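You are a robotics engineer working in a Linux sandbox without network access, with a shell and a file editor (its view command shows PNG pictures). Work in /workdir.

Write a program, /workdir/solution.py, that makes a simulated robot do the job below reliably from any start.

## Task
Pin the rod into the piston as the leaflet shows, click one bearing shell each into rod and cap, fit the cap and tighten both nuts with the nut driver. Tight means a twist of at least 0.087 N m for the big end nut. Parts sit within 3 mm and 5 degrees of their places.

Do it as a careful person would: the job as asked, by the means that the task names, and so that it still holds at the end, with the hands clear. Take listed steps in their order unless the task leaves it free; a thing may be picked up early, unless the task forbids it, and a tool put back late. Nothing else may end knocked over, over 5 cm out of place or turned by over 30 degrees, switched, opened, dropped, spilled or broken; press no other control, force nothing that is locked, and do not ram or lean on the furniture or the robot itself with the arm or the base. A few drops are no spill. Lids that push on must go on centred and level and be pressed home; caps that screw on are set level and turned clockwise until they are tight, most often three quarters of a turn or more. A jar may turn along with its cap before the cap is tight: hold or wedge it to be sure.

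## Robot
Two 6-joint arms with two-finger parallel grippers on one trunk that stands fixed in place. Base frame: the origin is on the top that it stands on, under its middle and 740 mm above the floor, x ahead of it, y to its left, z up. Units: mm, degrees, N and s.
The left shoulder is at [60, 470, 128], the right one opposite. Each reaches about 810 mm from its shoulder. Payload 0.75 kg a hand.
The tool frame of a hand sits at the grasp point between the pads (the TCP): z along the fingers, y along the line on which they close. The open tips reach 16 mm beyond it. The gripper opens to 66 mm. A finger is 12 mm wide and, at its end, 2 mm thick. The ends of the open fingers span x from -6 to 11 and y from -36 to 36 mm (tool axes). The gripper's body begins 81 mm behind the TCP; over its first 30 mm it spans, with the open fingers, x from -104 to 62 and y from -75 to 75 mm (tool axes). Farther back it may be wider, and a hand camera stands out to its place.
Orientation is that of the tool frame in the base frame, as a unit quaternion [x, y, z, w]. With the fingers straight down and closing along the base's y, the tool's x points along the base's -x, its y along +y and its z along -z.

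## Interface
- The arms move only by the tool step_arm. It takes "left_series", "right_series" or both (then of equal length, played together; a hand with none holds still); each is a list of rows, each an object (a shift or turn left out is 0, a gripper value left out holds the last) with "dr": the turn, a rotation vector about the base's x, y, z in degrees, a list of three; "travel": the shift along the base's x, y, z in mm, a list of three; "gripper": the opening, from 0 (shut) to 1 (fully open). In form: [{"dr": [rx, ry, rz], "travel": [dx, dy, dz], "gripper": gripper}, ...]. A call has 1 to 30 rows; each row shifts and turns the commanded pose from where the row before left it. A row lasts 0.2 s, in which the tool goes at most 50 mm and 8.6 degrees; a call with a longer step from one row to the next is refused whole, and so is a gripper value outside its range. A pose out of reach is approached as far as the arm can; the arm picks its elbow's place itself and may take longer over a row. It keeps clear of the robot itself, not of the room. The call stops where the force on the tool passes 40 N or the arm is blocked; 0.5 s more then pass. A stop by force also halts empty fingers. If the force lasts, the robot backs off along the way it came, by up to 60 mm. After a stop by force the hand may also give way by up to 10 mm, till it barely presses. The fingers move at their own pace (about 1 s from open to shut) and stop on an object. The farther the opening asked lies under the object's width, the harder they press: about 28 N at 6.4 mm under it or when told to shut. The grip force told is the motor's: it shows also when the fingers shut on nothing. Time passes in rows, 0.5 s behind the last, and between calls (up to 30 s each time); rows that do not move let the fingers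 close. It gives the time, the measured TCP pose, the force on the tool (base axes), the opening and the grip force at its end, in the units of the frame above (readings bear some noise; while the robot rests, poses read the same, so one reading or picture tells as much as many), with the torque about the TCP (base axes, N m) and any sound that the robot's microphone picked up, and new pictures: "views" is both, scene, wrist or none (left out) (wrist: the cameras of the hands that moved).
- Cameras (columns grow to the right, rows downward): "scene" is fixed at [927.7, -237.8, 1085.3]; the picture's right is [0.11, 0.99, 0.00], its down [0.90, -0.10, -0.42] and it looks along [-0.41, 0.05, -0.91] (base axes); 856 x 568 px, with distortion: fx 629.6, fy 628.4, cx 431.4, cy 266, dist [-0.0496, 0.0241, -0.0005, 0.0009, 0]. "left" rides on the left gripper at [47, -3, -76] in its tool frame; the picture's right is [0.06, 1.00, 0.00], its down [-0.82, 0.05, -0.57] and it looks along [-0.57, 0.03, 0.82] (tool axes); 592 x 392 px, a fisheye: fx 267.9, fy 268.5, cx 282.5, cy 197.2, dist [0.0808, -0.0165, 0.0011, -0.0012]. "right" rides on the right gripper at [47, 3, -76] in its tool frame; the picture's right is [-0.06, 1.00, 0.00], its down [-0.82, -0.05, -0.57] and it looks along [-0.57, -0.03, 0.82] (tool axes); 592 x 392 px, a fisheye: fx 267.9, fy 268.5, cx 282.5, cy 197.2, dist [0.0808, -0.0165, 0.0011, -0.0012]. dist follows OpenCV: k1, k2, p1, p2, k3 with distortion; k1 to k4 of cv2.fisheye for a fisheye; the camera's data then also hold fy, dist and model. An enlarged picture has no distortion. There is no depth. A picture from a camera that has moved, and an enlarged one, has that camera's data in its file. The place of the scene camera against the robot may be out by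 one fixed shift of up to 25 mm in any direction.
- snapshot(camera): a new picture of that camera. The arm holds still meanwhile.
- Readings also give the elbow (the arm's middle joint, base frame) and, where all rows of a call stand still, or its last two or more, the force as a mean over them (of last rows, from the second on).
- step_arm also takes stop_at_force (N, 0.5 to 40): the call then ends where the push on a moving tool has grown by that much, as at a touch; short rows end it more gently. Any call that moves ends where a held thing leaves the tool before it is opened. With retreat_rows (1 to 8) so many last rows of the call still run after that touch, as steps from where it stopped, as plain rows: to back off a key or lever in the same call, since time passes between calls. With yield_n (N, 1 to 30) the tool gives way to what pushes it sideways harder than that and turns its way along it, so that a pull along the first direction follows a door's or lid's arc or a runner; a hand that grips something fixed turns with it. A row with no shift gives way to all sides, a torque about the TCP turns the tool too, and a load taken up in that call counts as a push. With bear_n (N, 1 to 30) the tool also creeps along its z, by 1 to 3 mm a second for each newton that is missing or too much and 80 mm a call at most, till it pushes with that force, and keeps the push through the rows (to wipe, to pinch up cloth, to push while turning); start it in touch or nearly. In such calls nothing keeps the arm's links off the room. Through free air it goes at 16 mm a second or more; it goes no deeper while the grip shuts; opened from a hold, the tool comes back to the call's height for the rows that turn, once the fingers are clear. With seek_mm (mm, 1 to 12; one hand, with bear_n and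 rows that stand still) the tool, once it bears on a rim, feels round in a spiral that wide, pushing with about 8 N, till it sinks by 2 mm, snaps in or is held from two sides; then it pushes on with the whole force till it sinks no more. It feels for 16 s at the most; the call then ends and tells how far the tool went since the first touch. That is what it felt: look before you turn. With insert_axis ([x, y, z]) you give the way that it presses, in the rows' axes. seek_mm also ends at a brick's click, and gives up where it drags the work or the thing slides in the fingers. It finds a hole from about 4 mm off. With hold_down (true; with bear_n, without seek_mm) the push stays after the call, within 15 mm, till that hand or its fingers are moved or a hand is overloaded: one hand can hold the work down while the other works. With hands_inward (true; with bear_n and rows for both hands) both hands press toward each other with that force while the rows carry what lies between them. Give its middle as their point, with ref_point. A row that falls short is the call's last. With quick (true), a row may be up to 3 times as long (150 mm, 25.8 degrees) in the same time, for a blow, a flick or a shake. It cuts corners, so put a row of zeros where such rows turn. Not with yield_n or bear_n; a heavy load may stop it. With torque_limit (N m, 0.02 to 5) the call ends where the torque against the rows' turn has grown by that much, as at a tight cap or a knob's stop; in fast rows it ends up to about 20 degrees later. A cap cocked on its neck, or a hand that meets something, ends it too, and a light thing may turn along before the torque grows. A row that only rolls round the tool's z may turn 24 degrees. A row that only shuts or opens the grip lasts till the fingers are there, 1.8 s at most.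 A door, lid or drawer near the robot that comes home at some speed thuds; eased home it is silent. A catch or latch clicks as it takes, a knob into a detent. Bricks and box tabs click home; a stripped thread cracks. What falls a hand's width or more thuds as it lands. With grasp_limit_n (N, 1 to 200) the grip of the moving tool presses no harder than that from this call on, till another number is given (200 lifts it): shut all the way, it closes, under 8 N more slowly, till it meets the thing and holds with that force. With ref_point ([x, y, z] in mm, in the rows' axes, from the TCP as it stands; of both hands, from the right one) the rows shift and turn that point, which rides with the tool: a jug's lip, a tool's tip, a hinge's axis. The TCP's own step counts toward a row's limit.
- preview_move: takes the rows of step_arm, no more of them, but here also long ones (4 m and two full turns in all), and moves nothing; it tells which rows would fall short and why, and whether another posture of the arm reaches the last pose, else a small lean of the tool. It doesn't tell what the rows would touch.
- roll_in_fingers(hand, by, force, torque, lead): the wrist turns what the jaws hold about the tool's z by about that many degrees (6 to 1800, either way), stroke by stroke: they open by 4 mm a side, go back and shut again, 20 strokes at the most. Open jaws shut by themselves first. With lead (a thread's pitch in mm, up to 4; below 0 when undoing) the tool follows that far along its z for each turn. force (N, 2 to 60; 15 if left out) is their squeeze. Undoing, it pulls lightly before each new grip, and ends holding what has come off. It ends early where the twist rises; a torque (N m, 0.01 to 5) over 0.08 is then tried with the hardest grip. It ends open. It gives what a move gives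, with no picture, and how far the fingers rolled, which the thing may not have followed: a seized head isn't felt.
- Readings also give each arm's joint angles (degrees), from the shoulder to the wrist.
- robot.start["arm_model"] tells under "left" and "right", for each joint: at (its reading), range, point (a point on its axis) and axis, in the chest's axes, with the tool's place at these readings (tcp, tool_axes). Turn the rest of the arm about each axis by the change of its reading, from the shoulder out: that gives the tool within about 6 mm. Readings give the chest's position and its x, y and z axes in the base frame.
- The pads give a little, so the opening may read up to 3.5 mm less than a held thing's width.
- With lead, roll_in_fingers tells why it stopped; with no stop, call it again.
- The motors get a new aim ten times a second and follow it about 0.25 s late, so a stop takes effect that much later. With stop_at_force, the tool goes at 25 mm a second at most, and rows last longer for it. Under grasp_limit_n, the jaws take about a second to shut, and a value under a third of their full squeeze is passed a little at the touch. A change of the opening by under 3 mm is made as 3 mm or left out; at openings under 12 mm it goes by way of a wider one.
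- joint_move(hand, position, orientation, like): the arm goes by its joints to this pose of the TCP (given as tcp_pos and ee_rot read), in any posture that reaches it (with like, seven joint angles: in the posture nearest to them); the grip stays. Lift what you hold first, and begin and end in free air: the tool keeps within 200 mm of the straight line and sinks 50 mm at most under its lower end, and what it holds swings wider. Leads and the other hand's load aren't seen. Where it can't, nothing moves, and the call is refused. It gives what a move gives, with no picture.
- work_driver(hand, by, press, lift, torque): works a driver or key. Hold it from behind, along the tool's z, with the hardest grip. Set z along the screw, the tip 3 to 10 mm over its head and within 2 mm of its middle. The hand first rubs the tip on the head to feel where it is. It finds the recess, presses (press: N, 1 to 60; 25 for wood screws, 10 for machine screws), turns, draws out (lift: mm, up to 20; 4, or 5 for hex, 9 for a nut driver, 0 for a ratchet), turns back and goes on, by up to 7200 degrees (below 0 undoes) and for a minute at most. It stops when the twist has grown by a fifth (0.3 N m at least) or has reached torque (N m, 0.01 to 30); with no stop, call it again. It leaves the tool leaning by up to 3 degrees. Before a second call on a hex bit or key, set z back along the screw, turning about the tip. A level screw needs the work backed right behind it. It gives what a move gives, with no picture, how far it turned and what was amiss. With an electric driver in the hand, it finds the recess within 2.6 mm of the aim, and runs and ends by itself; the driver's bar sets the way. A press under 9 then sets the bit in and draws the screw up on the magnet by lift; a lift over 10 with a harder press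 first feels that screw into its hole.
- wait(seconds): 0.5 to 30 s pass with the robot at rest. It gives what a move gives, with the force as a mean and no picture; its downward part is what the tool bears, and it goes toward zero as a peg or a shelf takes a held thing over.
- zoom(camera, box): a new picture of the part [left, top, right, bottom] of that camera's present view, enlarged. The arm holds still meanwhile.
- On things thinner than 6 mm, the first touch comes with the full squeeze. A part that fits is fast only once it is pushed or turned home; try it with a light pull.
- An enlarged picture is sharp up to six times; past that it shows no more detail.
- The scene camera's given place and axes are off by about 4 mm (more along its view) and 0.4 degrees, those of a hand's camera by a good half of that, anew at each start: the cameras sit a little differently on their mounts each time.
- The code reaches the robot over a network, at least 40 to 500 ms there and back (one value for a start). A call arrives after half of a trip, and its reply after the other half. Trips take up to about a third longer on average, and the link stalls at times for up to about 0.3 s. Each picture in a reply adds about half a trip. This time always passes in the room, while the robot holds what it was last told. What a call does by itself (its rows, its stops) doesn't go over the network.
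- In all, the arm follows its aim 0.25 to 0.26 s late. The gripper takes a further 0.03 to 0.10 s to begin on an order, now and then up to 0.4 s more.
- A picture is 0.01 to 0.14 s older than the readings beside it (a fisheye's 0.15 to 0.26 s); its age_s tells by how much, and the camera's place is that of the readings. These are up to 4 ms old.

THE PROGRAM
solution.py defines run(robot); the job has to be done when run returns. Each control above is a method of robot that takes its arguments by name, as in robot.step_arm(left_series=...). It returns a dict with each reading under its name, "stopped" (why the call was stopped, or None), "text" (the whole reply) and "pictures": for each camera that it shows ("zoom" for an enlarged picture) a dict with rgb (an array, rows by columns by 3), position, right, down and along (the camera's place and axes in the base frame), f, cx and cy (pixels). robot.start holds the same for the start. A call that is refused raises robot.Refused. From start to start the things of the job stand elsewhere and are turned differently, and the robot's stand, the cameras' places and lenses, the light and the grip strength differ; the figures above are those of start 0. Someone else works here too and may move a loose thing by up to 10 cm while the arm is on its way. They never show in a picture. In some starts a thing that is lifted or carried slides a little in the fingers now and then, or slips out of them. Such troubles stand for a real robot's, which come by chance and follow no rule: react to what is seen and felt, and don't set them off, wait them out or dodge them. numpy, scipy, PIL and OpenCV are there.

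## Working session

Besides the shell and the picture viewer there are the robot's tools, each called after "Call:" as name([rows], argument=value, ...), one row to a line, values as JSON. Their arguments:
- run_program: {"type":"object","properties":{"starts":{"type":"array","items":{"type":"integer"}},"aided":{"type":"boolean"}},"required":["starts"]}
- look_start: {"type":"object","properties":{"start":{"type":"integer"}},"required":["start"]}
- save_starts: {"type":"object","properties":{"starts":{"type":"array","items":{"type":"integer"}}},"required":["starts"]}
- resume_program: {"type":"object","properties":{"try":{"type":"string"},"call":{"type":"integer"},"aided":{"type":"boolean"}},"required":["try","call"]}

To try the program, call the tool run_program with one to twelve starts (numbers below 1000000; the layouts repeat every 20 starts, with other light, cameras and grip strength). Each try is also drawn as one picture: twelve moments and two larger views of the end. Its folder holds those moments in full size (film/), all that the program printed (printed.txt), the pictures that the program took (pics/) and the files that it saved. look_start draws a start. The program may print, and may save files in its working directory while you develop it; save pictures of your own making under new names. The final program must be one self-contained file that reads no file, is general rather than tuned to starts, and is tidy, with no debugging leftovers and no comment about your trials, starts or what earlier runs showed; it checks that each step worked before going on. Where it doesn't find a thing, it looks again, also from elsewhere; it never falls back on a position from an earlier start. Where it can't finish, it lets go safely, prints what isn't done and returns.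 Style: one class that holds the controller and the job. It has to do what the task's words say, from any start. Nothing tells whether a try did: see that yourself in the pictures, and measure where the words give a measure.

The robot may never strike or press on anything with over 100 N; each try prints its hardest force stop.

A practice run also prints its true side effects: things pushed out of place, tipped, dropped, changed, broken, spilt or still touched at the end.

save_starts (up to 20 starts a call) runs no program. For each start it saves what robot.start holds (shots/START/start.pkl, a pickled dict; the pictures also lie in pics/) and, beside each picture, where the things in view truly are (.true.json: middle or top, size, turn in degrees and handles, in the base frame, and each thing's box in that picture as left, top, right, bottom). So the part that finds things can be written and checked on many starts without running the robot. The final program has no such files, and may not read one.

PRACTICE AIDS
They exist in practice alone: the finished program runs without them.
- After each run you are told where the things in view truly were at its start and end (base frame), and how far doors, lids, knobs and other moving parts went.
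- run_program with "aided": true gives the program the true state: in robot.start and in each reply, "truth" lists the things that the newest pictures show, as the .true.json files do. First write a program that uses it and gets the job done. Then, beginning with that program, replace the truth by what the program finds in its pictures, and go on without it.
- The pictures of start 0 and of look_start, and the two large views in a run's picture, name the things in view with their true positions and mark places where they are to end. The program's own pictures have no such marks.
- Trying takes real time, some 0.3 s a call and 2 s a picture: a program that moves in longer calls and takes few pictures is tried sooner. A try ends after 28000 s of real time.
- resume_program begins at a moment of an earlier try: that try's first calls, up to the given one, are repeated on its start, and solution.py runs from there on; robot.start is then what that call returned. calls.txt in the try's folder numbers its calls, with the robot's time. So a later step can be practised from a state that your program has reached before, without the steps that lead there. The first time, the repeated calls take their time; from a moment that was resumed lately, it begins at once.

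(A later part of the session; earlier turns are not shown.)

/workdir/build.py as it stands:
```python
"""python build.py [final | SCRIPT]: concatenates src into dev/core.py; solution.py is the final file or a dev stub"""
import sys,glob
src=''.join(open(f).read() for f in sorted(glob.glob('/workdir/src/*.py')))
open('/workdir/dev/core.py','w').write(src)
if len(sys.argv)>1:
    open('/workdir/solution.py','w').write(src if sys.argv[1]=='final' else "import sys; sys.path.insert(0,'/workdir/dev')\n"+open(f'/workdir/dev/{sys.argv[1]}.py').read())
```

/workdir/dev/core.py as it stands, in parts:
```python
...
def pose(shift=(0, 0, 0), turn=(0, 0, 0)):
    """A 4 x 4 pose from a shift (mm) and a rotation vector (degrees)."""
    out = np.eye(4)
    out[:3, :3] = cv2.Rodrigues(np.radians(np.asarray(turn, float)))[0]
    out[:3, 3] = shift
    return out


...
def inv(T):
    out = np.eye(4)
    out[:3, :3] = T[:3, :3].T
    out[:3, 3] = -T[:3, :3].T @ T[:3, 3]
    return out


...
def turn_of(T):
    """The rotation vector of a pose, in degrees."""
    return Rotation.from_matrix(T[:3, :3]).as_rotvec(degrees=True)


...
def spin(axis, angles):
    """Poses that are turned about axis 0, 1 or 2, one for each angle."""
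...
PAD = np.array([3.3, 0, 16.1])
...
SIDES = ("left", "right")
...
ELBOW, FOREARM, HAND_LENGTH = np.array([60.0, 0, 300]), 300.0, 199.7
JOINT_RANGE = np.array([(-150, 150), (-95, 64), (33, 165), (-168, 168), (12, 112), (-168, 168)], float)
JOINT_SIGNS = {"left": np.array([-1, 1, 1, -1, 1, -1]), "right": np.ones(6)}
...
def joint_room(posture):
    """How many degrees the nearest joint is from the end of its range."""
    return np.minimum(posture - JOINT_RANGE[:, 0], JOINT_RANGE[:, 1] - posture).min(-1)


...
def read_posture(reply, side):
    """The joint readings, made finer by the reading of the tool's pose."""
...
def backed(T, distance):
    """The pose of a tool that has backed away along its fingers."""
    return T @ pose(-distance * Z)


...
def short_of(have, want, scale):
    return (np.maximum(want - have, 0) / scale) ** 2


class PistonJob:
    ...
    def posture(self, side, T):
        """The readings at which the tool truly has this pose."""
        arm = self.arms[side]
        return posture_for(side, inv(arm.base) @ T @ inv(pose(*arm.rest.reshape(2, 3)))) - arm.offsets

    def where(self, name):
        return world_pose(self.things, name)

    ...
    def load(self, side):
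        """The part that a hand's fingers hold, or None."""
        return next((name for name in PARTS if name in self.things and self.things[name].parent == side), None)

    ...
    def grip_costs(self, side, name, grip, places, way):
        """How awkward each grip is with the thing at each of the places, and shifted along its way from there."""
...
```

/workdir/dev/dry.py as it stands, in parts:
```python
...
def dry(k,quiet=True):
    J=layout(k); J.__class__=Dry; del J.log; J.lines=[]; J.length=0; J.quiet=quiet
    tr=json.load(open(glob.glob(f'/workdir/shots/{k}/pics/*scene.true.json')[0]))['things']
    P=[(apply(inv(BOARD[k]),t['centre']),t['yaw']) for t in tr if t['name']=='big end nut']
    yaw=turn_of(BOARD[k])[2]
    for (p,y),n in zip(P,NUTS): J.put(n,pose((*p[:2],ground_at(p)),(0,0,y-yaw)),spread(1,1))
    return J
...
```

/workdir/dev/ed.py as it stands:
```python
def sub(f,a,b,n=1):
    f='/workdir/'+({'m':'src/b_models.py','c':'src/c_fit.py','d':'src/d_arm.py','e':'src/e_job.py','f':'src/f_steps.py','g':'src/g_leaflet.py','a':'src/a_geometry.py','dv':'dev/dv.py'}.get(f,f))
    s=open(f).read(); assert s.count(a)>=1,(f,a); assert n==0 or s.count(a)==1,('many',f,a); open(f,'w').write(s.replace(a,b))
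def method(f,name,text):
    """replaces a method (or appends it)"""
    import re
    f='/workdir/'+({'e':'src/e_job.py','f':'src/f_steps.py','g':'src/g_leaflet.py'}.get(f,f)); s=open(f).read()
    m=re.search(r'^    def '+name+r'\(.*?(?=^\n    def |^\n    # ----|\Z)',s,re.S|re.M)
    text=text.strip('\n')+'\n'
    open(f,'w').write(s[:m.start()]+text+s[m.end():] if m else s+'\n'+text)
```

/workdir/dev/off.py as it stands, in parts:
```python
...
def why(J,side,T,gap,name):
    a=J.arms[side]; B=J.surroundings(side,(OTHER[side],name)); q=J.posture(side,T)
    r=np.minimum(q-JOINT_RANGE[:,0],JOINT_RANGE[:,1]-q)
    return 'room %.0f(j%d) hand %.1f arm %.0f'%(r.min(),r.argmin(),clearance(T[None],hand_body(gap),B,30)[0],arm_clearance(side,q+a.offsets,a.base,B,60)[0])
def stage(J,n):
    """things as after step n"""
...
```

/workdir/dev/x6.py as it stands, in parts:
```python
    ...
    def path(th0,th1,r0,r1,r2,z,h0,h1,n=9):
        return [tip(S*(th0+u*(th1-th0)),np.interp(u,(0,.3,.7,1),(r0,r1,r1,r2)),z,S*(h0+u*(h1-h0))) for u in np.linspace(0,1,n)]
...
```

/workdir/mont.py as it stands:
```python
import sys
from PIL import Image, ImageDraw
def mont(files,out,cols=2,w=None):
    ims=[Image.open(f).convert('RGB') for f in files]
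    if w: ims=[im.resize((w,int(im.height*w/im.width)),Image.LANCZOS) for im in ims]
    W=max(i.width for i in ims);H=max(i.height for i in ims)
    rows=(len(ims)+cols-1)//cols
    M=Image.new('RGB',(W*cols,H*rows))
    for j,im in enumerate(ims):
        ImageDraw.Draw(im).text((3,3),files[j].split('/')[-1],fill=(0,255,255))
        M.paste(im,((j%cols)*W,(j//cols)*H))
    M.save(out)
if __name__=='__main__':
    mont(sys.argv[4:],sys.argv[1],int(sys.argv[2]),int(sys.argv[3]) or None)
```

```bash
cd /workdir
cd dev; python - <<'E'
from ed import *
sub('d','JOINT_RANGE = np.array([(-150, 150),','JOINT_RANGE = np.array([(-73, 73),')
E
cd ..; python build.py; python - <<'E'
import sys,pickle; sys.path.insert(0,'/workdir/dev')
from core import *
import glob
for f in sorted(glob.glob('/workdir/shots/*/start.pkl')):
    s=pickle.load(open(f,'rb')); print(f.split('/')[3],[read_posture(s,k).round().tolist() for k in SIDES])
E
sed -i 's/^core.JOINT_RANGE\[1,1\]=67.*/if len(sys.argv)>1: core.JOINT_RANGE[1,1]=67; core.JOINT_RANGE[2,0]=27/' /tmp/p17.py; (python /tmp/p17.py > /tmp/p17a.txt &  python /tmp/p17.py x > /tmp/p17b.txt; wait); cat /tmp/p17a.txt; echo; cat /tmp/p17b.txt
```

```text
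0 [[-50.0, 5.0, 82.0, -0.0, 94.0, -50.0], [-40.0, 3.0, 78.0, -0.0, 101.0, -40.0]]
1 [[-51.0, 11.0, 73.0, -0.0, 96.0, -51.0], [-44.0, 2.0, 88.0, -0.0, 92.0, -43.0]]
10 [[-63.0, 37.0, 33.0, -0.0, 111.0, -63.0], [12.0, 2.0, 86.0, -0.0, 93.0, 12.0]]
11 [[-55.0, 33.0, 39.0, 0.0, 109.0, -54.0], [41.0, 6.0, 80.0, 0.0, 94.0, 40.0]]
12 [[-53.0, 22.0, 58.0, 0.0, 101.0, -53.0], [50.0, 6.0, 81.0, 0.0, 94.0, 50.0]]
13 [[-52.0, 15.0, 68.0, -0.0, 98.0, -52.0], [50.0, 8.0, 79.0, -0.0, 95.0, 50.0]]
14 [[-50.0, 8.0, 79.0, 0.0, 95.0, -50.0], [-41.0, 2.0, 88.0, -0.0, 92.0, -41.0]]
15 [[-55.0, 32.0, 42.0, 0.0, 107.0, -54.0], [-52.0, 2.0, 87.0, -0.0, 93.0, -51.0]]
16 [[-55.0, 38.0, 31.0, 0.0, 112.0, -55.0], [41.0, 6.0, 80.0, -0.0, 94.0, 40.0]]
17 [[-51.0, 14.0, 64.0, -0.0, 103.0, -51.0], [-40.0, 2.0, 88.0, -0.0, 92.0, -40.0]]
18 [[-50.0, 4.0, 77.0, -0.0, 100.0, -50.0], [-40.0, 2.0, 79.0, -0.0, 100.0, -40.0]]
19 [[-52.0, 18.0, 64.0, -0.0, 99.0, -52.0], [-47.0, 2.0, 88.0, -0.0, 92.0, -47.0]]
2 [[43.0, 2.0, 88.0, 0.0, 92.0, 42.0], [-44.0, 2.0, 88.0, -0.0, 92.0, -43.0]]
3 [[-50.0, 7.0, 68.0, 0.0, 106.0, -50.0], [-41.0, 2.0, 88.0, -0.0, 92.0, -41.0]]
4 [[-51.0, 13.0, 62.0, -0.0, 106.0, -51.0], [-42.0, 2.0, 88.0, -0.0, 92.0, -42.0]]
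5 [[-52.0, 19.0, 63.0, -0.0, 99.0, -52.0], [-48.0, 2.0, 83.0, -0.0, 97.0, -48.0]]
6 [[-54.0, 25.0, 53.0, 0.0, 103.0, -53.0], [50.0, 8.0, 67.0, -0.0, 106.0, 50.0]]
7 [[-53.0, 20.0, 61.0, -0.0, 100.0, -52.0], [-44.0, 2.0, 87.0, 0.0, 92.0, -44.0]]
8 [[-52.0, 17.0, 66.0, 0.0, 98.0, -52.0], [-44.0, 2.0, 88.0, -0.0, 92.0, -44.0]]
9 [[-53.0, 23.0, 57.0, 0.0, 101.0, -53.0], [-48.0, 3.0, 79.0, -0.0, 100.0, -48.0]]
LAYOUT 7 nut 1 [ -32. -123.   15.]
   0 right 79.7 [20.  4.  0.  0.  1.] room 5(j2) hand -4.1 arm 29 | up room 2(j2) hand -4.0 arm 28 | back room 1(j2) hand -4.4 arm 28
   12 right 76.0 [13.  3. -3.  1.  3.] room 3(j2) hand -3.9 arm 28 | up room 1(j2) hand -3.9 arm 28 | back room -1(j2) hand -3.8 arm 28
   24 right 17.1 [178.  13.  23.   0.   1.] room 2(j2) hand -0.0 arm 51 | up room -0(j2) hand 0.2 arm 51 | back room -2(j2) hand 1.8 arm 51
LAYOUT 11 nut 2 [139. 222.   0.]
   0 left 25.0 [352.  25.   0.  -1.   8.] room 3(j2) hand -0.8 arm 54 | up room 1(j2) hand 7.3 arm 56 | back room 9(j2) hand 5.4 arm 56
   12 left 7.4 [357.  20.  12.  -1.   6.] room 3(j2) hand 1.2 arm 57 | up room 2(j2) hand 9.4 arm 57 | back room 9(j2) hand 1.8 arm 57
   24 left 1.7 [354.  20.  23.  -0.   6.] room 7(j1) hand 2.2 arm 56 | up room 8(j2) hand 10.2 arm 60 | back room 13(j1) hand 6.0 arm 60
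LAYOUT 15 nut 2 [94.  2. 15.]
   0 right 138.5 [84. 59.  0. -1. -3.] room 1(j1) hand -6.1 arm 13 | up room 2(j1) hand -6.0 arm 21 | back room 7(j1) hand -0.8 arm 37
   12 right 71.5 [98. 56. 12. -1. -0.] room 1(j1) hand -3.5 arm 14 | up room 2(j1) hand -3.5 arm 23 | back room 7(j1) hand 2.8 arm 38
   24 left 84.5 [254.  54. -24.  -0.  -0.] room 0(j1) hand -3.5 arm 30 | up room 2(j1) hand -3.5 arm 39 | back room 8(j1) hand 0.2 arm 33
   24 right 12.2 [113.  51.  24.  -0.  -1.] room 1(j1) hand 0.7 arm 15 | up room 2(j1) hand 1.0 arm 25 | back room 7(j1) hand 5.9 arm 40
LAYOUT 16 nut 1 [  44.34 -126.5    15.  ]
   0 left 11.6 [234.  55.   0.  -0.  -1.] room 12(j1) hand 0.4 arm 60 | up room 14(j1) hand 2.3 arm 60 | back room 18(j1) hand 14.3 arm 60
   0 right 49.8 [46. 21.  0. -0.  5.] room 19(j1) hand -2.2 arm 3 | up room 20(j1) hand 2.7 arm 6 | back room 22(j1) hand 0.6 arm 15
   12 left 10.8 [243.  54.  12.  -1.  -0.] room 10(j1) hand 0.5 arm 60 | up room 11(j1) hand 0.9 arm 60 | back room 15(j1) hand 18.6 arm 60
   12 right 15.8 [59. 10. 10. -1.  4.] room 20(j1) hand 0.2 arm 8 | up room 21(j1) hand 1.8 arm 11 | back room 24(j1) hand 1.6 arm 20
   24 left 4.8 [258.  50.  24.  -1.  -2.] room 9(j1) hand 1.4 arm 60 | up room 11(j1) hand 1.5 arm 60 | back room 15(j1) hand 17.9 arm 60
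   24 right 6.5 [295.  -0. -14.  -1.   3.] room 19(j1) hand 2.3 arm 4 | up room 20(j1) hand 3.5 arm 7 | back room 22(j1) hand 3.4 arm 15
LAYOUT 16 nut 2 [ 136.97 -104.58    0.  ]
   0 left 34.8 [216.  56.   0.  -1.  -0.] room 1(j1) hand -1.4 arm 60 | up room 3(j1) hand 3.8 arm 60 | back room 5(j1) hand 15.6 arm 60
   12 left 31.5 [201.  54. -12.  -1.  -1.] room 1(j1) hand -1.2 arm 60 | up room 2(j1) hand 4.8 arm 60 | back room 5(j1) hand 17.2 arm 60
   24 left 1.4 [352.   9.  24.  -1.   5.] room 9(j1) hand 2.2 arm 60 | up room 10(j1) hand 8.1 arm 60 | back room 15(j1) hand 15.2 arm 60

LAYOUT 7 nut 1 [ -32. -123.   15.]
   0 right 79.1 [19.  4.  0.  1. -0.] room 9(j5) hand -4.1 arm 29 | up room 9(j2) hand -3.8 arm 28 | back room 7(j2) hand -4.2 arm 28
   12 right 73.7 [13.  2. -3.  1.  0.] room 9(j2) hand -3.8 arm 28 | up room 7(j2) hand -3.8 arm 28 | back room 5(j2) hand -3.7 arm 28
   24 right 9.5 [181.  12.  22.   0.  -1.] room 4(j2) hand 0.8 arm 51 | up room 1(j2) hand 1.0 arm 51 | back room -2(j2) hand 2.7 arm 51
LAYOUT 11 nut 2 [139. 222.   0.]
   0 left 21.8 [352.  23.   0.  -1.   6.] room 4(j2) hand -0.6 arm 54 | up room 1(j2) hand 7.4 arm 55 | back room 10(j2) hand 5.7 arm 55
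   12 left 5.1 [-3. 19. 12. -1.  6.] room 6(j2) hand 1.4 arm 57 | up room 4(j2) hand 9.4 arm 56 | back room 13(j2) hand 4.3 arm 57
   24 left 1.4 [353.  20.  24.  -0.   8.] room 10(j1) hand 2.2 arm 56 | up room 11(j1) hand 10.3 arm 60 | back room 16(j1) hand 6.3 arm 60
LAYOUT 15 nut 2 [94.  2. 15.]
   0 left 172.1 [280.  60.   0.  -1.  -1.] room 1(j1) hand -7.3 arm 18 | up room 2(j1) hand -7.3 arm 27 | back room 8(j1) hand 7.9 arm 21
   0 right 85.0 [86. 58.  0. -0. -4.] room 1(j1) hand -4.1 arm 14 | up room 2(j1) hand -4.1 arm 21 | back room 7(j1) hand 1.6 arm 39
   12 left 116.5 [267.  57. -12.  -1.   1.] room 1(j1) hand -5.5 arm 23 | up room 2(j1) hand -5.5 arm 32 | back room 9(j1) hand 4.4 arm 27
   12 right 30.9 [100.  55.  12.  -1.  -1.] room 1(j1) hand -1.0 arm 14 | up room 2(j1) hand -1.0 arm 22 | back room 7(j1) hand 5.6 arm 40
   24 left 28.9 [252.  52. -24.  -0.  -0.] room 1(j1) hand -0.9 arm 30 | up room 2(j1) hand -0.9 arm 39 | back room 9(j1) hand 2.2 arm 37
   24 right 4.6 [115.  50.  24.  -0.   0.] room 2(j1) hand 2.3 arm 15 | up room 3(j1) hand 2.5 arm 24 | back room 8(j1) hand 7.3 arm 41
LAYOUT 16 nut 1 [  44.34 -126.5    15.  ]
   0 left 11.4 [234.  55.   0.  -0.  -0.] room 16(j1) hand 0.4 arm 60 | up room 17(j1) hand 2.6 arm 60 | back room 21(j1) hand 14.4 arm 60
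   0 right 50.4 [46. 21.  0. -0.  4.] room 22(j1) hand -2.3 arm 4 | up room 23(j1) hand 2.7 arm 7 | back room 25(j1) hand 0.7 arm 16
   12 left 10.7 [243.  54.  12.  -1.  -0.] room 13(j1) hand 0.5 arm 60 | up room 14(j1) hand 1.1 arm 60 | back room 18(j1) hand 18.2 arm 60
   12 right 15.8 [59. 10. 10. -1.  4.] room 23(j1) hand 0.2 arm 8 | up room 24(j1) hand 1.8 arm 11 | back room 27(j1) hand 1.6 arm 20
   24 left 4.8 [258.  50.  24.  -1.   0.] room 12(j1) hand 1.4 arm 60 | up room 14(j1) hand 1.5 arm 60 | back room 18(j1) hand 17.9 arm 60
   24 right 6.5 [295.  -0. -14.  -1.   3.] room 22(j1) hand 2.3 arm 4 | up room 23(j1) hand 3.5 arm 7 | back room 25(j1) hand 3.4 arm 15
LAYOUT 16 nut 2 [ 136.97 -104.58    0.  ]
   0 left 31.7 [213.  56.   0.  -1.  -6.] room 1(j1) hand -1.2 arm 60 | up room 3(j1) hand 4.1 arm 60 | back room 5(j1) hand 15.8 arm 60
   12 left 28.1 [199.  55. -12.  -0.  -1.] room 2(j1) hand -0.9 arm 60 | up room 3(j1) hand 5.0 arm 60 | back room 6(j1) hand 16.0 arm 60
   24 left 1.3 [352.   9.  24.  -1.   4.] room 12(j1) hand 2.2 arm 60 | up room 13(j1) hand 8.1 arm 60 | back room 18(j1) hand 15.4 arm 60
```

```bash
cd /workdir; cat dev/ed.py; cat > /tmp/p18.py <<'E'
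import sys; sys.path.insert(0,'/workdir/dev')
from dry import *
import core
if len(sys.argv)>1: core.JOINT_RANGE[1,1]=67; core.JOINT_RANGE[2,0]=24
GAP=17
def slanted(place,a):
    out = spin(2, a[:,0]) @ spin(1, 180-a[:,1]) @ spin(0, a[:,2]) @ spin(2, 180*(a[:,3]>0))
    R=out[:,:3,:3]
    middle=PAD-1.5*Z-4*np.outer(R[:,2,0],X)
    corner=PAD-np.sign(R[:,2])*[4.9,GAP/2+0.4,0]
    out[:,:3,3]=place-np.einsum('nij,nj->ni',R,middle)
    out[:,2,3]=place[2]+1.3-(R[:,2]*corner).sum(1)
    return out
dice=np.random.default_rng(0)
for k,n in ((7,'nut 1'),(11,'nut 2'),(15,'nut 2'),(16,'nut 1'),(16,'nut 2')):
  J=dry(k); stage(J,6); here=J.where(n); p=here[:3,3]; print('LAYOUT',k,n,p,turn_of(here)[2]%60)
  for side in SIDES:
        t=time.time()
        a=dice.uniform((0,0,-30,-1),(360,62,30,1),(40000,4))
        a=a[joint_room(J.posture(side,slanted(p,a)))>-1][:2500]
        if not len(a): continue
        for sd in (6,3,1.5,0):
            T=slanted(p,a)
            g=Record(width=11,gap=GAP,poses=inv(here)@T,costs=short_of(15,np.abs(a[:,2]),4))
            c=J.grip_costs(side,n,g,[pose(2*Z)@here],[15*Z])[0]
            a=a[np.argsort(c)[:15]]
            if sd: a=np.r_[a,(a[:,None]+dice.normal(0,sd,(15,40,4))*[1,1,1,0]).reshape(-1,4)]
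        T=slanted(p,a)[0]
        if c.min()<200: print('  ',side,'%.1f'%c.min(),a[0].round(),why(J,side,pose(2*Z)@T,GAP,n),'| up',why(J,side,pose(15*Z)@T,GAP,n),'| back',why(J,side,backed(T,40),GAP,n),'%.1fs'%(time.time()-t))
E
(python /tmp/p18.py > /tmp/p17a.txt &  python /tmp/p18.py x > /tmp/p17b.txt; wait); cat /tmp/p17a.txt; echo; cat /tmp/p17b.txt
```

```text
def sub(f,a,b,n=1):
    f='/workdir/'+({'m':'src/b_models.py','c':'src/c_fit.py','d':'src/d_arm.py','e':'src/e_job.py','f':'src/f_steps.py','g':'src/g_leaflet.py','a':'src/a_geometry.py','dv':'dev/dv.py'}.get(f,f))
    s=open(f).read(); assert s.count(a)>=1,(f,a); assert n==0 or s.count(a)==1,('many',f,a); open(f,'w').write(s.replace(a,b))
def method(f,name,text):
    """replaces a method (or appends it)"""
    import re
    f='/workdir/'+({'e':'src/e_job.py','f':'src/f_steps.py','g':'src/g_leaflet.py'}.get(f,f)); s=open(f).read()
    m=re.search(r'^    def '+name+r'\(.*?(?=^\n    def |^\n    # ----|\Z)',s,re.S|re.M)
    text=text.strip('\n')+'\n'
    open(f,'w').write(s[:m.start()]+text+s[m.end():] if m else s+'\n'+text)
LAYOUT 7 nut 1 [ -32. -123.   15.] 47.99999999999997
   left 100.4 [327.  39.   6.   0.] room -0(j2) hand -9.5 arm -10 | up room -2(j2) hand -9.5 arm -9 | back room 10(j5) hand -3.6 arm -9 1.0s
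   right 101.4 [65. 33. 18.  0.] room -0(j5) hand -11.6 arm 41 | up room 1(j5) hand -10.3 arm 52 | back room -0(j5) hand -10.0 arm 60 0.8s
LAYOUT 11 nut 2 [139. 222.   0.] 46.0
   left 12.0 [354.  19.  17.  -1.] room 6(j2) hand 0.6 arm 57 | up room 5(j2) hand 7.4 arm 59 | back room 13(j2) hand 4.6 arm 60 0.4s
LAYOUT 15 nut 2 [94.  2. 15.] 41.999999999999986
   left 101.4 [314.  62. -12.  -1.] room -0(j4) hand -14.0 arm 23 | up room 0(j4) hand -13.0 arm 23 | back room 1(j4) hand -12.6 arm 58 1.2s
   right 27.1 [116.  51.  26.  -1.] room 1(j1) hand 0.9 arm 15 | up room 2(j1) hand 1.0 arm 23 | back room 9(j1) hand 6.1 arm 46 1.4s
LAYOUT 16 nut 1 [  44.34 -126.5    15.  ] 46.0
   left 12.9 [254.  52.  23.  -0.] room 9(j1) hand 1.0 arm 60 | up room 10(j1) hand 3.4 arm 60 | back room 16(j1) hand 22.5 arm 60 1.7s
   right 15.3 [294.   4. -13.  -1.] room 20(j1) hand 0.7 arm 7 | up room 21(j1) hand 1.2 arm 10 | back room 24(j1) hand 2.9 arm 23 1.5s
LAYOUT 16 nut 2 [ 136.97 -104.58    0.  ] 33.0
   left 14.0 [174.  11. -25.   1.] room 7(j1) hand 1.0 arm 60 | up room 6(j2) hand 3.2 arm 60 | back room 13(j1) hand 25.5 arm 60 1.3s
   right 100.0 [ 8. 33. -7. -0.] room 8(j1) hand -3.2 arm -10 | up room 9(j1) hand 4.8 arm -10 | back room 16(j1) hand 4.3 arm -9 0.9s

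LAYOUT 7 nut 1 [ -32. -123.   15.] 47.99999999999997
   left 100.0 [358.  56.  10.  -1.] room -0(j1) hand -12.5 arm -33 | up room 1(j1) hand -8.8 arm -34 | back room 10(j0) hand -8.0 arm -32 1.1s
   right 100.4 [266.   9. -12.   1.] room -0(j2) hand -10.4 arm 47 | up room -5(j2) hand -10.4 arm 50 | back room -13(j2) hand -8.4 arm 46 0.8s
LAYOUT 11 nut 2 [139. 222.   0.] 46.0
   left 9.8 [354.  17.  17.  -1.] room 7(j1) hand 0.8 arm 58 | up room 7(j1) hand 7.1 arm 57 | back room 14(j1) hand 9.3 arm 58 0.5s
LAYOUT 15 nut 2 [94.  2. 15.] 41.999999999999986
   left 67.8 [249.  52. -26.  -1.] room 1(j1) hand -1.8 arm 28 | up room 2(j1) hand -1.8 arm 36 | back room 10(j1) hand 7.2 arm 34 1.3s
   right 15.4 [117.  50.  25.  -0.] room 1(j1) hand 2.4 arm 14 | up room 2(j1) hand 2.4 arm 22 | back room 10(j1) hand 10.1 arm 48 1.4s
LAYOUT 16 nut 1 [  44.34 -126.5    15.  ] 46.0
   left 12.6 [254.  52.  22.  -1.] room 12(j1) hand 1.0 arm 60 | up room 13(j1) hand 3.4 arm 60 | back room 18(j1) hand 22.5 arm 60 1.7s
   right 15.2 [294.   4. -13.  -1.] room 23(j1) hand 0.7 arm 7 | up room 24(j1) hand 1.2 arm 10 | back room 27(j1) hand 2.9 arm 23 1.5s
LAYOUT 16 nut 2 [ 136.97 -104.58    0.  ] 33.0
   left 11.5 [175.  12. -22.   0.] room 6(j1) hand 1.0 arm 60 | up room 6(j1) hand 3.3 arm 60 | back room 13(j1) hand 26.3 arm 60 1.3s
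   right 100.0 [ 15.  37. -15.  -0.] room 7(j1) hand -3.1 arm -10 | up room 7(j1) hand 5.5 arm -10 | back room 14(j1) hand 17.0 arm -10 1.0s
```

```bash
cd /workdir; grep -v "^\[[0-9]* t[0-9]*\]       " runs/057_start27/log.txt | awk '/STEP 9/,/STEP 10/' | grep -E "TROUBLE|choose|located|drag|fingers|inspect|SOUND|STOP" | cut -c1-170 | tail -60
```

```text
[1405 t2610] drag nut 2 [ -17.04 -163.07   20.  ]
[1426 t2643] dragged to [   1.54 -254.25   20.  ]
[1426 t2643] inspect nut 2 [  -1. -258.   20.]
[1431 t2655] inspect nut 2 [ -26. -148.   15.]
[1437 t2669] inspect nut 2 [ -28. -152.   15.]
[1443 t2683] inspect nut 2 [230. 204.   0.]
[1456 t2710] inspect nut 2 [ -27. -147.   15.]
[1464 t2733] inspect nut 2 [ -27. -148.   15.]
[1471 t2752] inspect nut 2 [208.  90.   0.]
[1479 t2774] inspect nut 2 [ -28. -152.   15.]
[1485 t2789] inspect nut 2 [228. 598.   0.]
[1502 t2824] inspect nut 2 [212. 166.   0.]
[1510 t2845] inspect nut 2 [ -27. -150.   15.]
[1527 t2882] TROUBLE Unfinished('the nut 2 is not to be found') check:2094 < locate:2006 < locate:91 < fetch:1913 < start_nut:2326
[1533 t2888] inspect nut 2 [  -1. -258.   20.]
[1538 t2901] inspect nut 2 [ -26. -150.   15.]
[1544 t2917] inspect nut 2 [ -30. -152.   15.]
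[1550 t2931] inspect nut 2 [230. 204.   0.]
[1563 t2958] inspect nut 2 [ -27. -147.   15.]
[1572 t2984] inspect nut 2 [ -27. -148.   15.]
[1580 t3006] inspect nut 2 [218.  98.   0.]
[1588 t3028] inspect nut 2 [ -28. -152.   15.]
[1594 t3043] inspect nut 2 [228. 598.   0.]
[1598 t3052] inspect nut 2 [ 178. -324.    0.]
[1612 t3086] inspect nut 2 [ -27. -146.   15.]
[1616 t3096] located nut 2 [ -18.48 -134.45   15.     -0.     -0.   -102.4 ]
[1616 t3096] choose nut 2 NONE 0.0 0.1s
[1616 t3096] drag nut 2 [ -18.48 -134.45   15.  ]
[1634 t3131] dragged to [   0.91 -199.88   15.  ]
[1634 t3131] inspect nut 2 [   1. -200.   19.]
[1640 t3148] inspect nut 2 [ -26. -150.   15.]
[1646 t3162] inspect nut 2 [ -28. -152.   15.]
[1652 t3176] inspect nut 2 [230. 204.   0.]
[1665 t3204] inspect nut 2 [ -27. -147.   15.]
[1669 t3215] located nut 2 [ -29.41 -131.78   15.      0.      0.    -96.69]
[1669 t3215] choose nut 2 NONE 0.0 0.1s
[1669 t3215] drag nut 2 [ -29.41 -131.78   15.  ]
[1688 t3250] dragged to [  -7.94 -197.34   15.  ]
[1688 t3250] inspect nut 2 [  -8. -197.   19.]
[1692 t3261] located nut 2 [  -7.81 -202.48   20.03   41.64   82.84  -41.59]
[1692 t3261] choose nut 2 NONE 0.0 0.1s
[1692 t3261] drag nut 2 [  -7.81 -202.48   20.03]
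[1704 t3280] dragged to [  12.06 -224.55   20.03]
[1704 t3280] inspect nut 2 [  15. -228.   20.]
[1709 t3291] inspect nut 2 [  -4. -207.   15.]
[1712 t3298] located nut 2 [  -8.55 -202.38   20.06   40.63   83.18  -40.61]
[1712 t3298] choose nut 2 NONE 0.0 0.1s
[1712 t3298] drag nut 2 [  -8.55 -202.38   20.06]
[1725 t3319] dragged to [  10.37 -224.53   20.06]
[1725 t3319] inspect nut 2 [  13. -228.   20.]
[1728 t3327] located nut 2 [   0.25 -212.82   15.06    0.11    0.03  -43.94]
[1728 t3327] choose nut 2 rs 15.1 10 tilt 25 head 106 x [-0.25  0.87  0.42] at [   3. -221.   33.] 0.1s
[1745 t3349] fingers right 0 -> 9.0 force 33.3
[1759 t3357] TROUBLE Unfinished('the nut 2 is not where it should be') miss_thing:1127 < expect:1723 < lift:1838 < fetch:1925 < start_nut:2326
[1765 t3362] located nut 2 [   2.08 -212.12   47.63    1.41    0.92  -44.01]
[1765 t3362] choose nut 2 rs 14.8 10 tilt 26 head 105 x [-0.25  0.87  0.43] at [   4. -221.   67.] 0.0s
[1775 t3376] fingers right 18 -> 18.0 force 0.0
[1776 t3377] choose nut 2 rd 5.1 10 tilt 44 head -4 x [-0.72  0.05 -0.69] at [ -90. -246.   34.] 0.1s
[1787 t3392] fingers right 0 -> 9.0 force 33.0
[1813 t3425] fingers right 18 -> 18.0 force 0.0
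```

```bash
cd /workdir; cat src/c_fit.py; ls runs/057_start27 | grep -E "look_(143[0-9]|144[0-9]|161[0-9]|166[0-9])"
```

```text
# ---------------------------------------------------------------- fitting things to pictures
# Things form a tree: each has a pose in the frame of its parent (None is the world) and a shape. A view
# is a picture with the name of what carries its camera and the camera's pose on that.

def lineage(things, name):
    return [] if name is None else [name] + lineage(things, things[name].parent)


def world_pose(things, name):
    return functools.reduce(np.matmul, [things[n].pose for n in lineage(things, name)[::-1]], np.eye(4))


def spread(shift, turn):
    """A covariance from the doubts in mm and in degrees, each one number or three."""
    return np.diag(np.r_[np.broadcast_to(shift, 3), np.broadcast_to(turn, 3)].astype(float) ** 2)


def carried(T):
    """The matrix that turns a small twist in a frame into the same move, told in the frame T of it."""
    R = T[:3, :3].T
    out = np.kron(np.eye(2), R)
    out[:3, 3:] = R @ np.cross(np.eye(3), T[:3, 3]).T * np.pi / 180
    return out


def edge_rows(views, things, free, used, spacing):
    """For each view, the model edges that it should show and how they move with the free things."""
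    names = [name for name in things if things[name].shape is not None]
    places = {name: world_pose(things, name) for name in things}
    out = []
    for view in views:
        camera = places[view.carrier] @ view.mount
        bodies = [(things[n].shape if n in used else blind(things[n].shape), places[n]) for n in names]
        rows = []
        for name, index in zip(names, visible_edges(view.picture, camera, bodies, spacing)):
            if not len(index):
                continue
            shape, L = things[name].shape, inv(camera) @ places[name]
            pixels, normals = edge_pixels(view.picture, L, shape, index)
            local, points = apply(L, shape.points[index]), apply(places[name], shape.points[index])
            slope = np.stack([((project(view.picture, local + 0.01 * e) - pixels) * normals).sum(1) * 100
                              for e in camera[:3, :3]], 1)
            J = [np.zeros((len(index), 0))]
            for mover in free:
                sign = (mover in lineage(things, name)) - (mover in lineage(things, view.carrier))
                R, arm = places[mover][:3, :3], points - places[mover][:3, 3]
                J += [sign * slope @ R, sign * np.cross(arm, slope) @ R * np.pi / 180]
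            rows.append((pixels, normals, np.concatenate(J, 1), np.full(len(index), name, object)))
        if rows:
            out.append((view.picture, *map(np.concatenate, zip(*rows))))
    return out


def edge_evidence(rows, reach):
    """The edges found near the model's: offsets, how good each is, the Jacobian and the owners."""
    found = [edge_candidates(picture, pixels, normals, reach, 3 + reach // 8) for picture, pixels, normals, _, _ in rows]
    offsets, strength = map(np.concatenate, zip(*found))
    quality = np.minimum(strength / 3.5, 1) ** 2 * (strength / np.maximum(strength.max(1, keepdims=True), 1e-6)) ** 0.3
    return offsets, quality, np.concatenate([r[3] for r in rows]), np.concatenate([r[4] for r in rows])


def settle_on_edges(offsets, quality, J, starts, widths, pull, stiffness):
    """Robust fits from several starts at once, against a prior at pull: moves, scores and precisions."""
    x, every = starts, np.arange(len(J))
    outer = (J[:, :, None] * J[:, None, :]).reshape(len(J), -1)
    offsets, quality = offsets.astype(np.float32), quality.astype(np.float32)
    for share in (0.5, 0.3, 0.2, 0.12, 0.07, 0.03, 0, 0):
        scale = np.maximum(share * widths, 1.1).astype(np.float32)
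        miss = (offsets - (x @ J.T).astype(np.float32)[:, :, None]) / scale[:, None]
        weight = quality / (1 + miss * miss) ** 2
        chosen = weight.argmax(2)
        weight = weight.max(2)
        trust = weight / (3 * scale ** 2)
        precision = (trust @ outer).reshape(len(x), J.shape[1], -1) + stiffness
        x = np.linalg.solve(precision, ((trust * offsets[every, chosen]) @ J + stiffness @ pull)[..., None])[..., 0]
    return x, weight.sum(1) / 2 - ((x - pull) @ stiffness * (x - pull)).sum(1) / 2, precision


def fit(views, things, free, prior, used, seed=0, tries=40):
    """Fits the free things to the pictures' edges; prior is the covariance of their twists, each in its own frame.

    Only the edges of the used things count, and a seed above 0 begins at a random place. Returns the poses, their
    twists and covariance, a score and, for each used thing, the share and the number of edge points that met an edge.
    """
    stiffness, doubt, dice = np.linalg.inv(prior), prior, np.random.default_rng(seed)
    expected = {name: things[name].pose for name in free}
    things = {name: Record(**vars(thing)) for name, thing in things.items()}
    result = Record(covariance=prior, score=0.0, match={})
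    if seed:
        doubt = prior / 2
        for name, twist in zip(free, dice.multivariate_normal(np.zeros(len(prior)), prior).reshape(-1, 2, 3)):
            things[name].pose = things[name].pose @ pose(*twist)
    for _ in range(5):
        rows = edge_rows(views, things, free, used, 4.0)
        if not rows:
            break
        J = np.concatenate([r[3] for r in rows])
        widths = np.sqrt((J @ doubt * J).sum(1))
        reach = int(np.clip(2.5 * np.percentile(widths, 80), 4, 48))
        offsets, quality, J, owners = edge_evidence(rows, reach)
        pull = np.concatenate([twist_of(inv(things[name].pose) @ expected[name]) for name in free])
        starts = dice.multivariate_normal(np.zeros(len(pull)), doubt, tries if reach > 5 else 1, check_valid="ignore")
        starts[0] = 0
        moves, scores, precisions = settle_on_edges(offsets, quality, J, starts, widths, pull, stiffness)
        best = scores.argmax()
        for k, name in enumerate(free):
            things[name].pose = things[name].pose @ pose(*moves[best, 6 * k:6 * k + 6].reshape(2, 3))
        met = ((np.abs(offsets - (J @ moves[best])[:, None]) < 1.3) & (quality > 0.25)).any(1)
        result = Record(covariance=np.linalg.inv(precisions[best]), score=float(scores[best]),
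                        match={name: (float(met[owners == name].mean()), int(met[owners == name].sum()))
                               for name in set(owners)})
        if reach <= 6 and np.percentile(np.abs(J @ moves[best]), 90) < 1.5:
            break
        doubt = 0.05 * doubt + 0.05 * np.outer(moves[best], moves[best]) + result.covariance
    result.poses = {name: things[name].pose for name in free}
    result.twists = np.concatenate([twist_of(inv(expected[name]) @ things[name].pose) for name in free])
    return result


def edge_maps(picture, tolerance):
    """For eight directions, how clearly an edge with that normal passes near each pixel."""
    tones = edge_image(picture)
    gx, gy = (cv2.Sobel(tones, cv2.CV_32F, *order) / 8 for order in ((1, 0), (0, 1)))
    xx, xy, yy = (cv2.GaussianBlur(p.mean(2), (0, 0), 1) for p in (gx * gx, gx * gy, gy * gy))
    maps = []
    for angle in np.arange(8) * np.pi / 8:
        c, s = np.float32([np.cos(angle), np.sin(angle)])
        power = np.maximum(c * c * xx + 2 * c * s * xy + s * s * yy, 0)
        edge = np.minimum(np.sqrt(power) / 6, 1) * (power / (xx + yy + 0.5)) ** 5
        edge = cv2.GaussianBlur(cv2.dilate(edge, np.ones((2 * tolerance + 1,) * 2)), (0, 0), 0.6 * tolerance + 0.3)
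        edge = edge - 0.7 * cv2.blur(edge, (12 * tolerance + 13,) * 2)
        edge[[0, -1]], edge[:, [0, -1]] = 0, 0
        maps.append(edge)
    return np.array(maps)


def search_plane(picture, camera, shape, base, xs, ys, yaws, tolerance, count, covers=(), points=200):
    """The best few places for a shape that stands at pose(x, y, yaw) @ base, in a picture without distortion."""
    maps = edge_maps(picture, tolerance)
    height, width = maps.shape[1:]
    K = np.array([[picture["f"], 0, picture["cx"]], [0, picture.get("fy", picture["f"]), picture["cy"]], [0, 0, 1]])
    grid = np.stack(np.meshgrid(xs, ys, [0]), -1).reshape(-1, 3).astype(float)
    middle = grid.mean(0)
    offsets = ((grid - middle) @ camera[:3, :3] @ K.T).astype(np.float32)
    everywhere = dict(picture, rgb=np.zeros((9999, 9999, 0)), cx=5000, cy=5000)
    scores = []
    for yaw in yaws:
        T = pose(middle, (0, 0, yaw)) @ base
        index = visible_edges(everywhere, camera, [(shape, T), *covers], 2.0 * tolerance)[0]
        index = index[::len(index) // points + 1]
        normals = edge_pixels(picture, inv(camera) @ T, shape, index)[1]
        bins = np.round(np.arctan2(normals[:, 1], normals[:, 0]) * 8 / np.pi).astype(int) % 8
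        u, v, w = (apply(inv(camera) @ T, shape.points[index]) @ K.T).astype(np.float32).T[:, :, None] + offsets.T[:, None]
        w = np.maximum(w, 1)
        column, row = (u / w + 0.5).clip(0, width - 1).astype(int), (v / w + 0.5).clip(0, height - 1).astype(int)
        scores.append(maps[bins[:, None], row, column].sum(0) / max(len(index), 1))
    scores = np.array(scores).reshape(len(yaws), len(ys), len(xs))
    peaks = np.argwhere(scores == maximum_filter(scores, 5))
    peaks = peaks[np.argsort(-scores[tuple(peaks.T)])[:count]]
    return [(pose((xs[i], ys[j], 0), (0, 0, yaws[k])) @ base, float(scores[k, j, i])) for k, j, i in peaks]


def from_above(values, picture, camera, height, step):
    """A picture's values on a grid at this height round the board, that grid, and where the picture covers it."""
    grid = np.stack(np.meshgrid(np.arange(-420, 230, step), np.arange(-600, 600, step), [height]), -1)[:, :, 0]
    local = apply(inv(camera), grid)
    pixels = project(picture, local).reshape(*grid.shape[:2], 2).astype(np.float32)
    pixels[unit(local)[..., 2] < 0.5] = -9
    inside = ((pixels > 2) & (pixels < np.array(values.shape[::-1]) - 3)).all(2)
    return cv2.remap(values, pixels, None, cv2.INTER_LINEAR, borderMode=cv2.BORDER_REPLICATE), grid, inside


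def peaks_of(score, grid, apart, least):
    peaks = (score == maximum_filter(score, apart)) & (score > least)
    return sorted(zip(score[peaks], grid[peaks]), key=lambda spot: -spot[0])


def brass_spots(picture, camera, height):
    """The places at this height where something small and brass coloured shows, the clearest first."""
    red, green, blue = np.log(picture["rgb"].astype(np.float32) + 10).transpose(2, 0, 1)
    brass = green - blue - 2 * np.maximum(red - green - 0.38, 0) - np.maximum(green - red, 0)
    flat, grid, inside = from_above(brass, picture, camera, height, 1.5)
    flat = cv2.GaussianBlur(flat, (0, 0), 1.5)
    score = flat - cv2.morphologyEx(flat, cv2.MORPH_OPEN, cv2.getStructuringElement(cv2.MORPH_ELLIPSE, (17, 17)))
    board = (np.abs(grid[..., 0] + 20) < 145) & (np.abs(grid[..., 1]) < 325)
    return peaks_of(np.minimum(score, flat - np.median(flat[board])) * inside, grid, 11, 0.3)


def changed_spots(picture, earlier, camera, known):
    """The places where a picture differs from an earlier one, the clearest first, apart from the known sets of points."""
    now, before = edge_image(picture), edge_image(earlier)
    before = before * np.median(now / before, (0, 1))
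    change = np.maximum(now - cv2.dilate(before, np.ones((3, 3))), cv2.erode(before, np.ones((3, 3))) - now).max(2)
    change = np.clip(change / 10 - 0.7, 0, 1).astype(np.float32)
    for points in known:
        cv2.fillConvexPoly(change, cv2.convexHull(project(picture, apply(inv(camera), points)).astype(np.int32)), 0)
    flat, grid, inside = from_above(change, picture, camera, 20, 3)
    return peaks_of(cv2.GaussianBlur(flat * inside, (0, 0), 4), grid, 25, 0.06)


def straightened(picture):
    """The scene picture without its lens distortion."""
    K = np.array([[picture["f"], 0, picture["cx"]], [0, picture.get("fy", picture["f"]), picture["cy"]], [0, 0, 1]])
    flat = {key: value for key, value in picture.items() if key not in ("dist", "model", "tones")}
    return dict(flat, rgb=cv2.undistort(np.ascontiguousarray(picture["rgb"]), K, np.array(picture.get("dist", np.zeros(5)))))
look_1434_right_re.jpg
look_1440_right_re.jpg
look_1447_left_re.jpg
look_1616_right_re.jpg
look_1669_right_re.jpg
```

```bash
cd /workdir; ls runs/057_start27/pics | awk -F_ '$1>=1425 && $1<=1445' | head -20; python mont.py pics/m.png 2 760 runs/057_start27/look_1434_right_re.jpg runs/057_start27/look_1440_right_re.jpg runs/057_start27/look_1616_right_re.jpg runs/057_start27/look_1669_right_re.jpg
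```

```text
1426_zoom.json
1426_zoom.png
1428_scene.json
1428_scene.png
1431_zoom.json
1431_zoom.png
1434_right.json
1434_right.png
1437_zoom.json
1437_zoom.png
1440_right.json
1440_right.png
1444_zoom.json
1444_zoom.png
```

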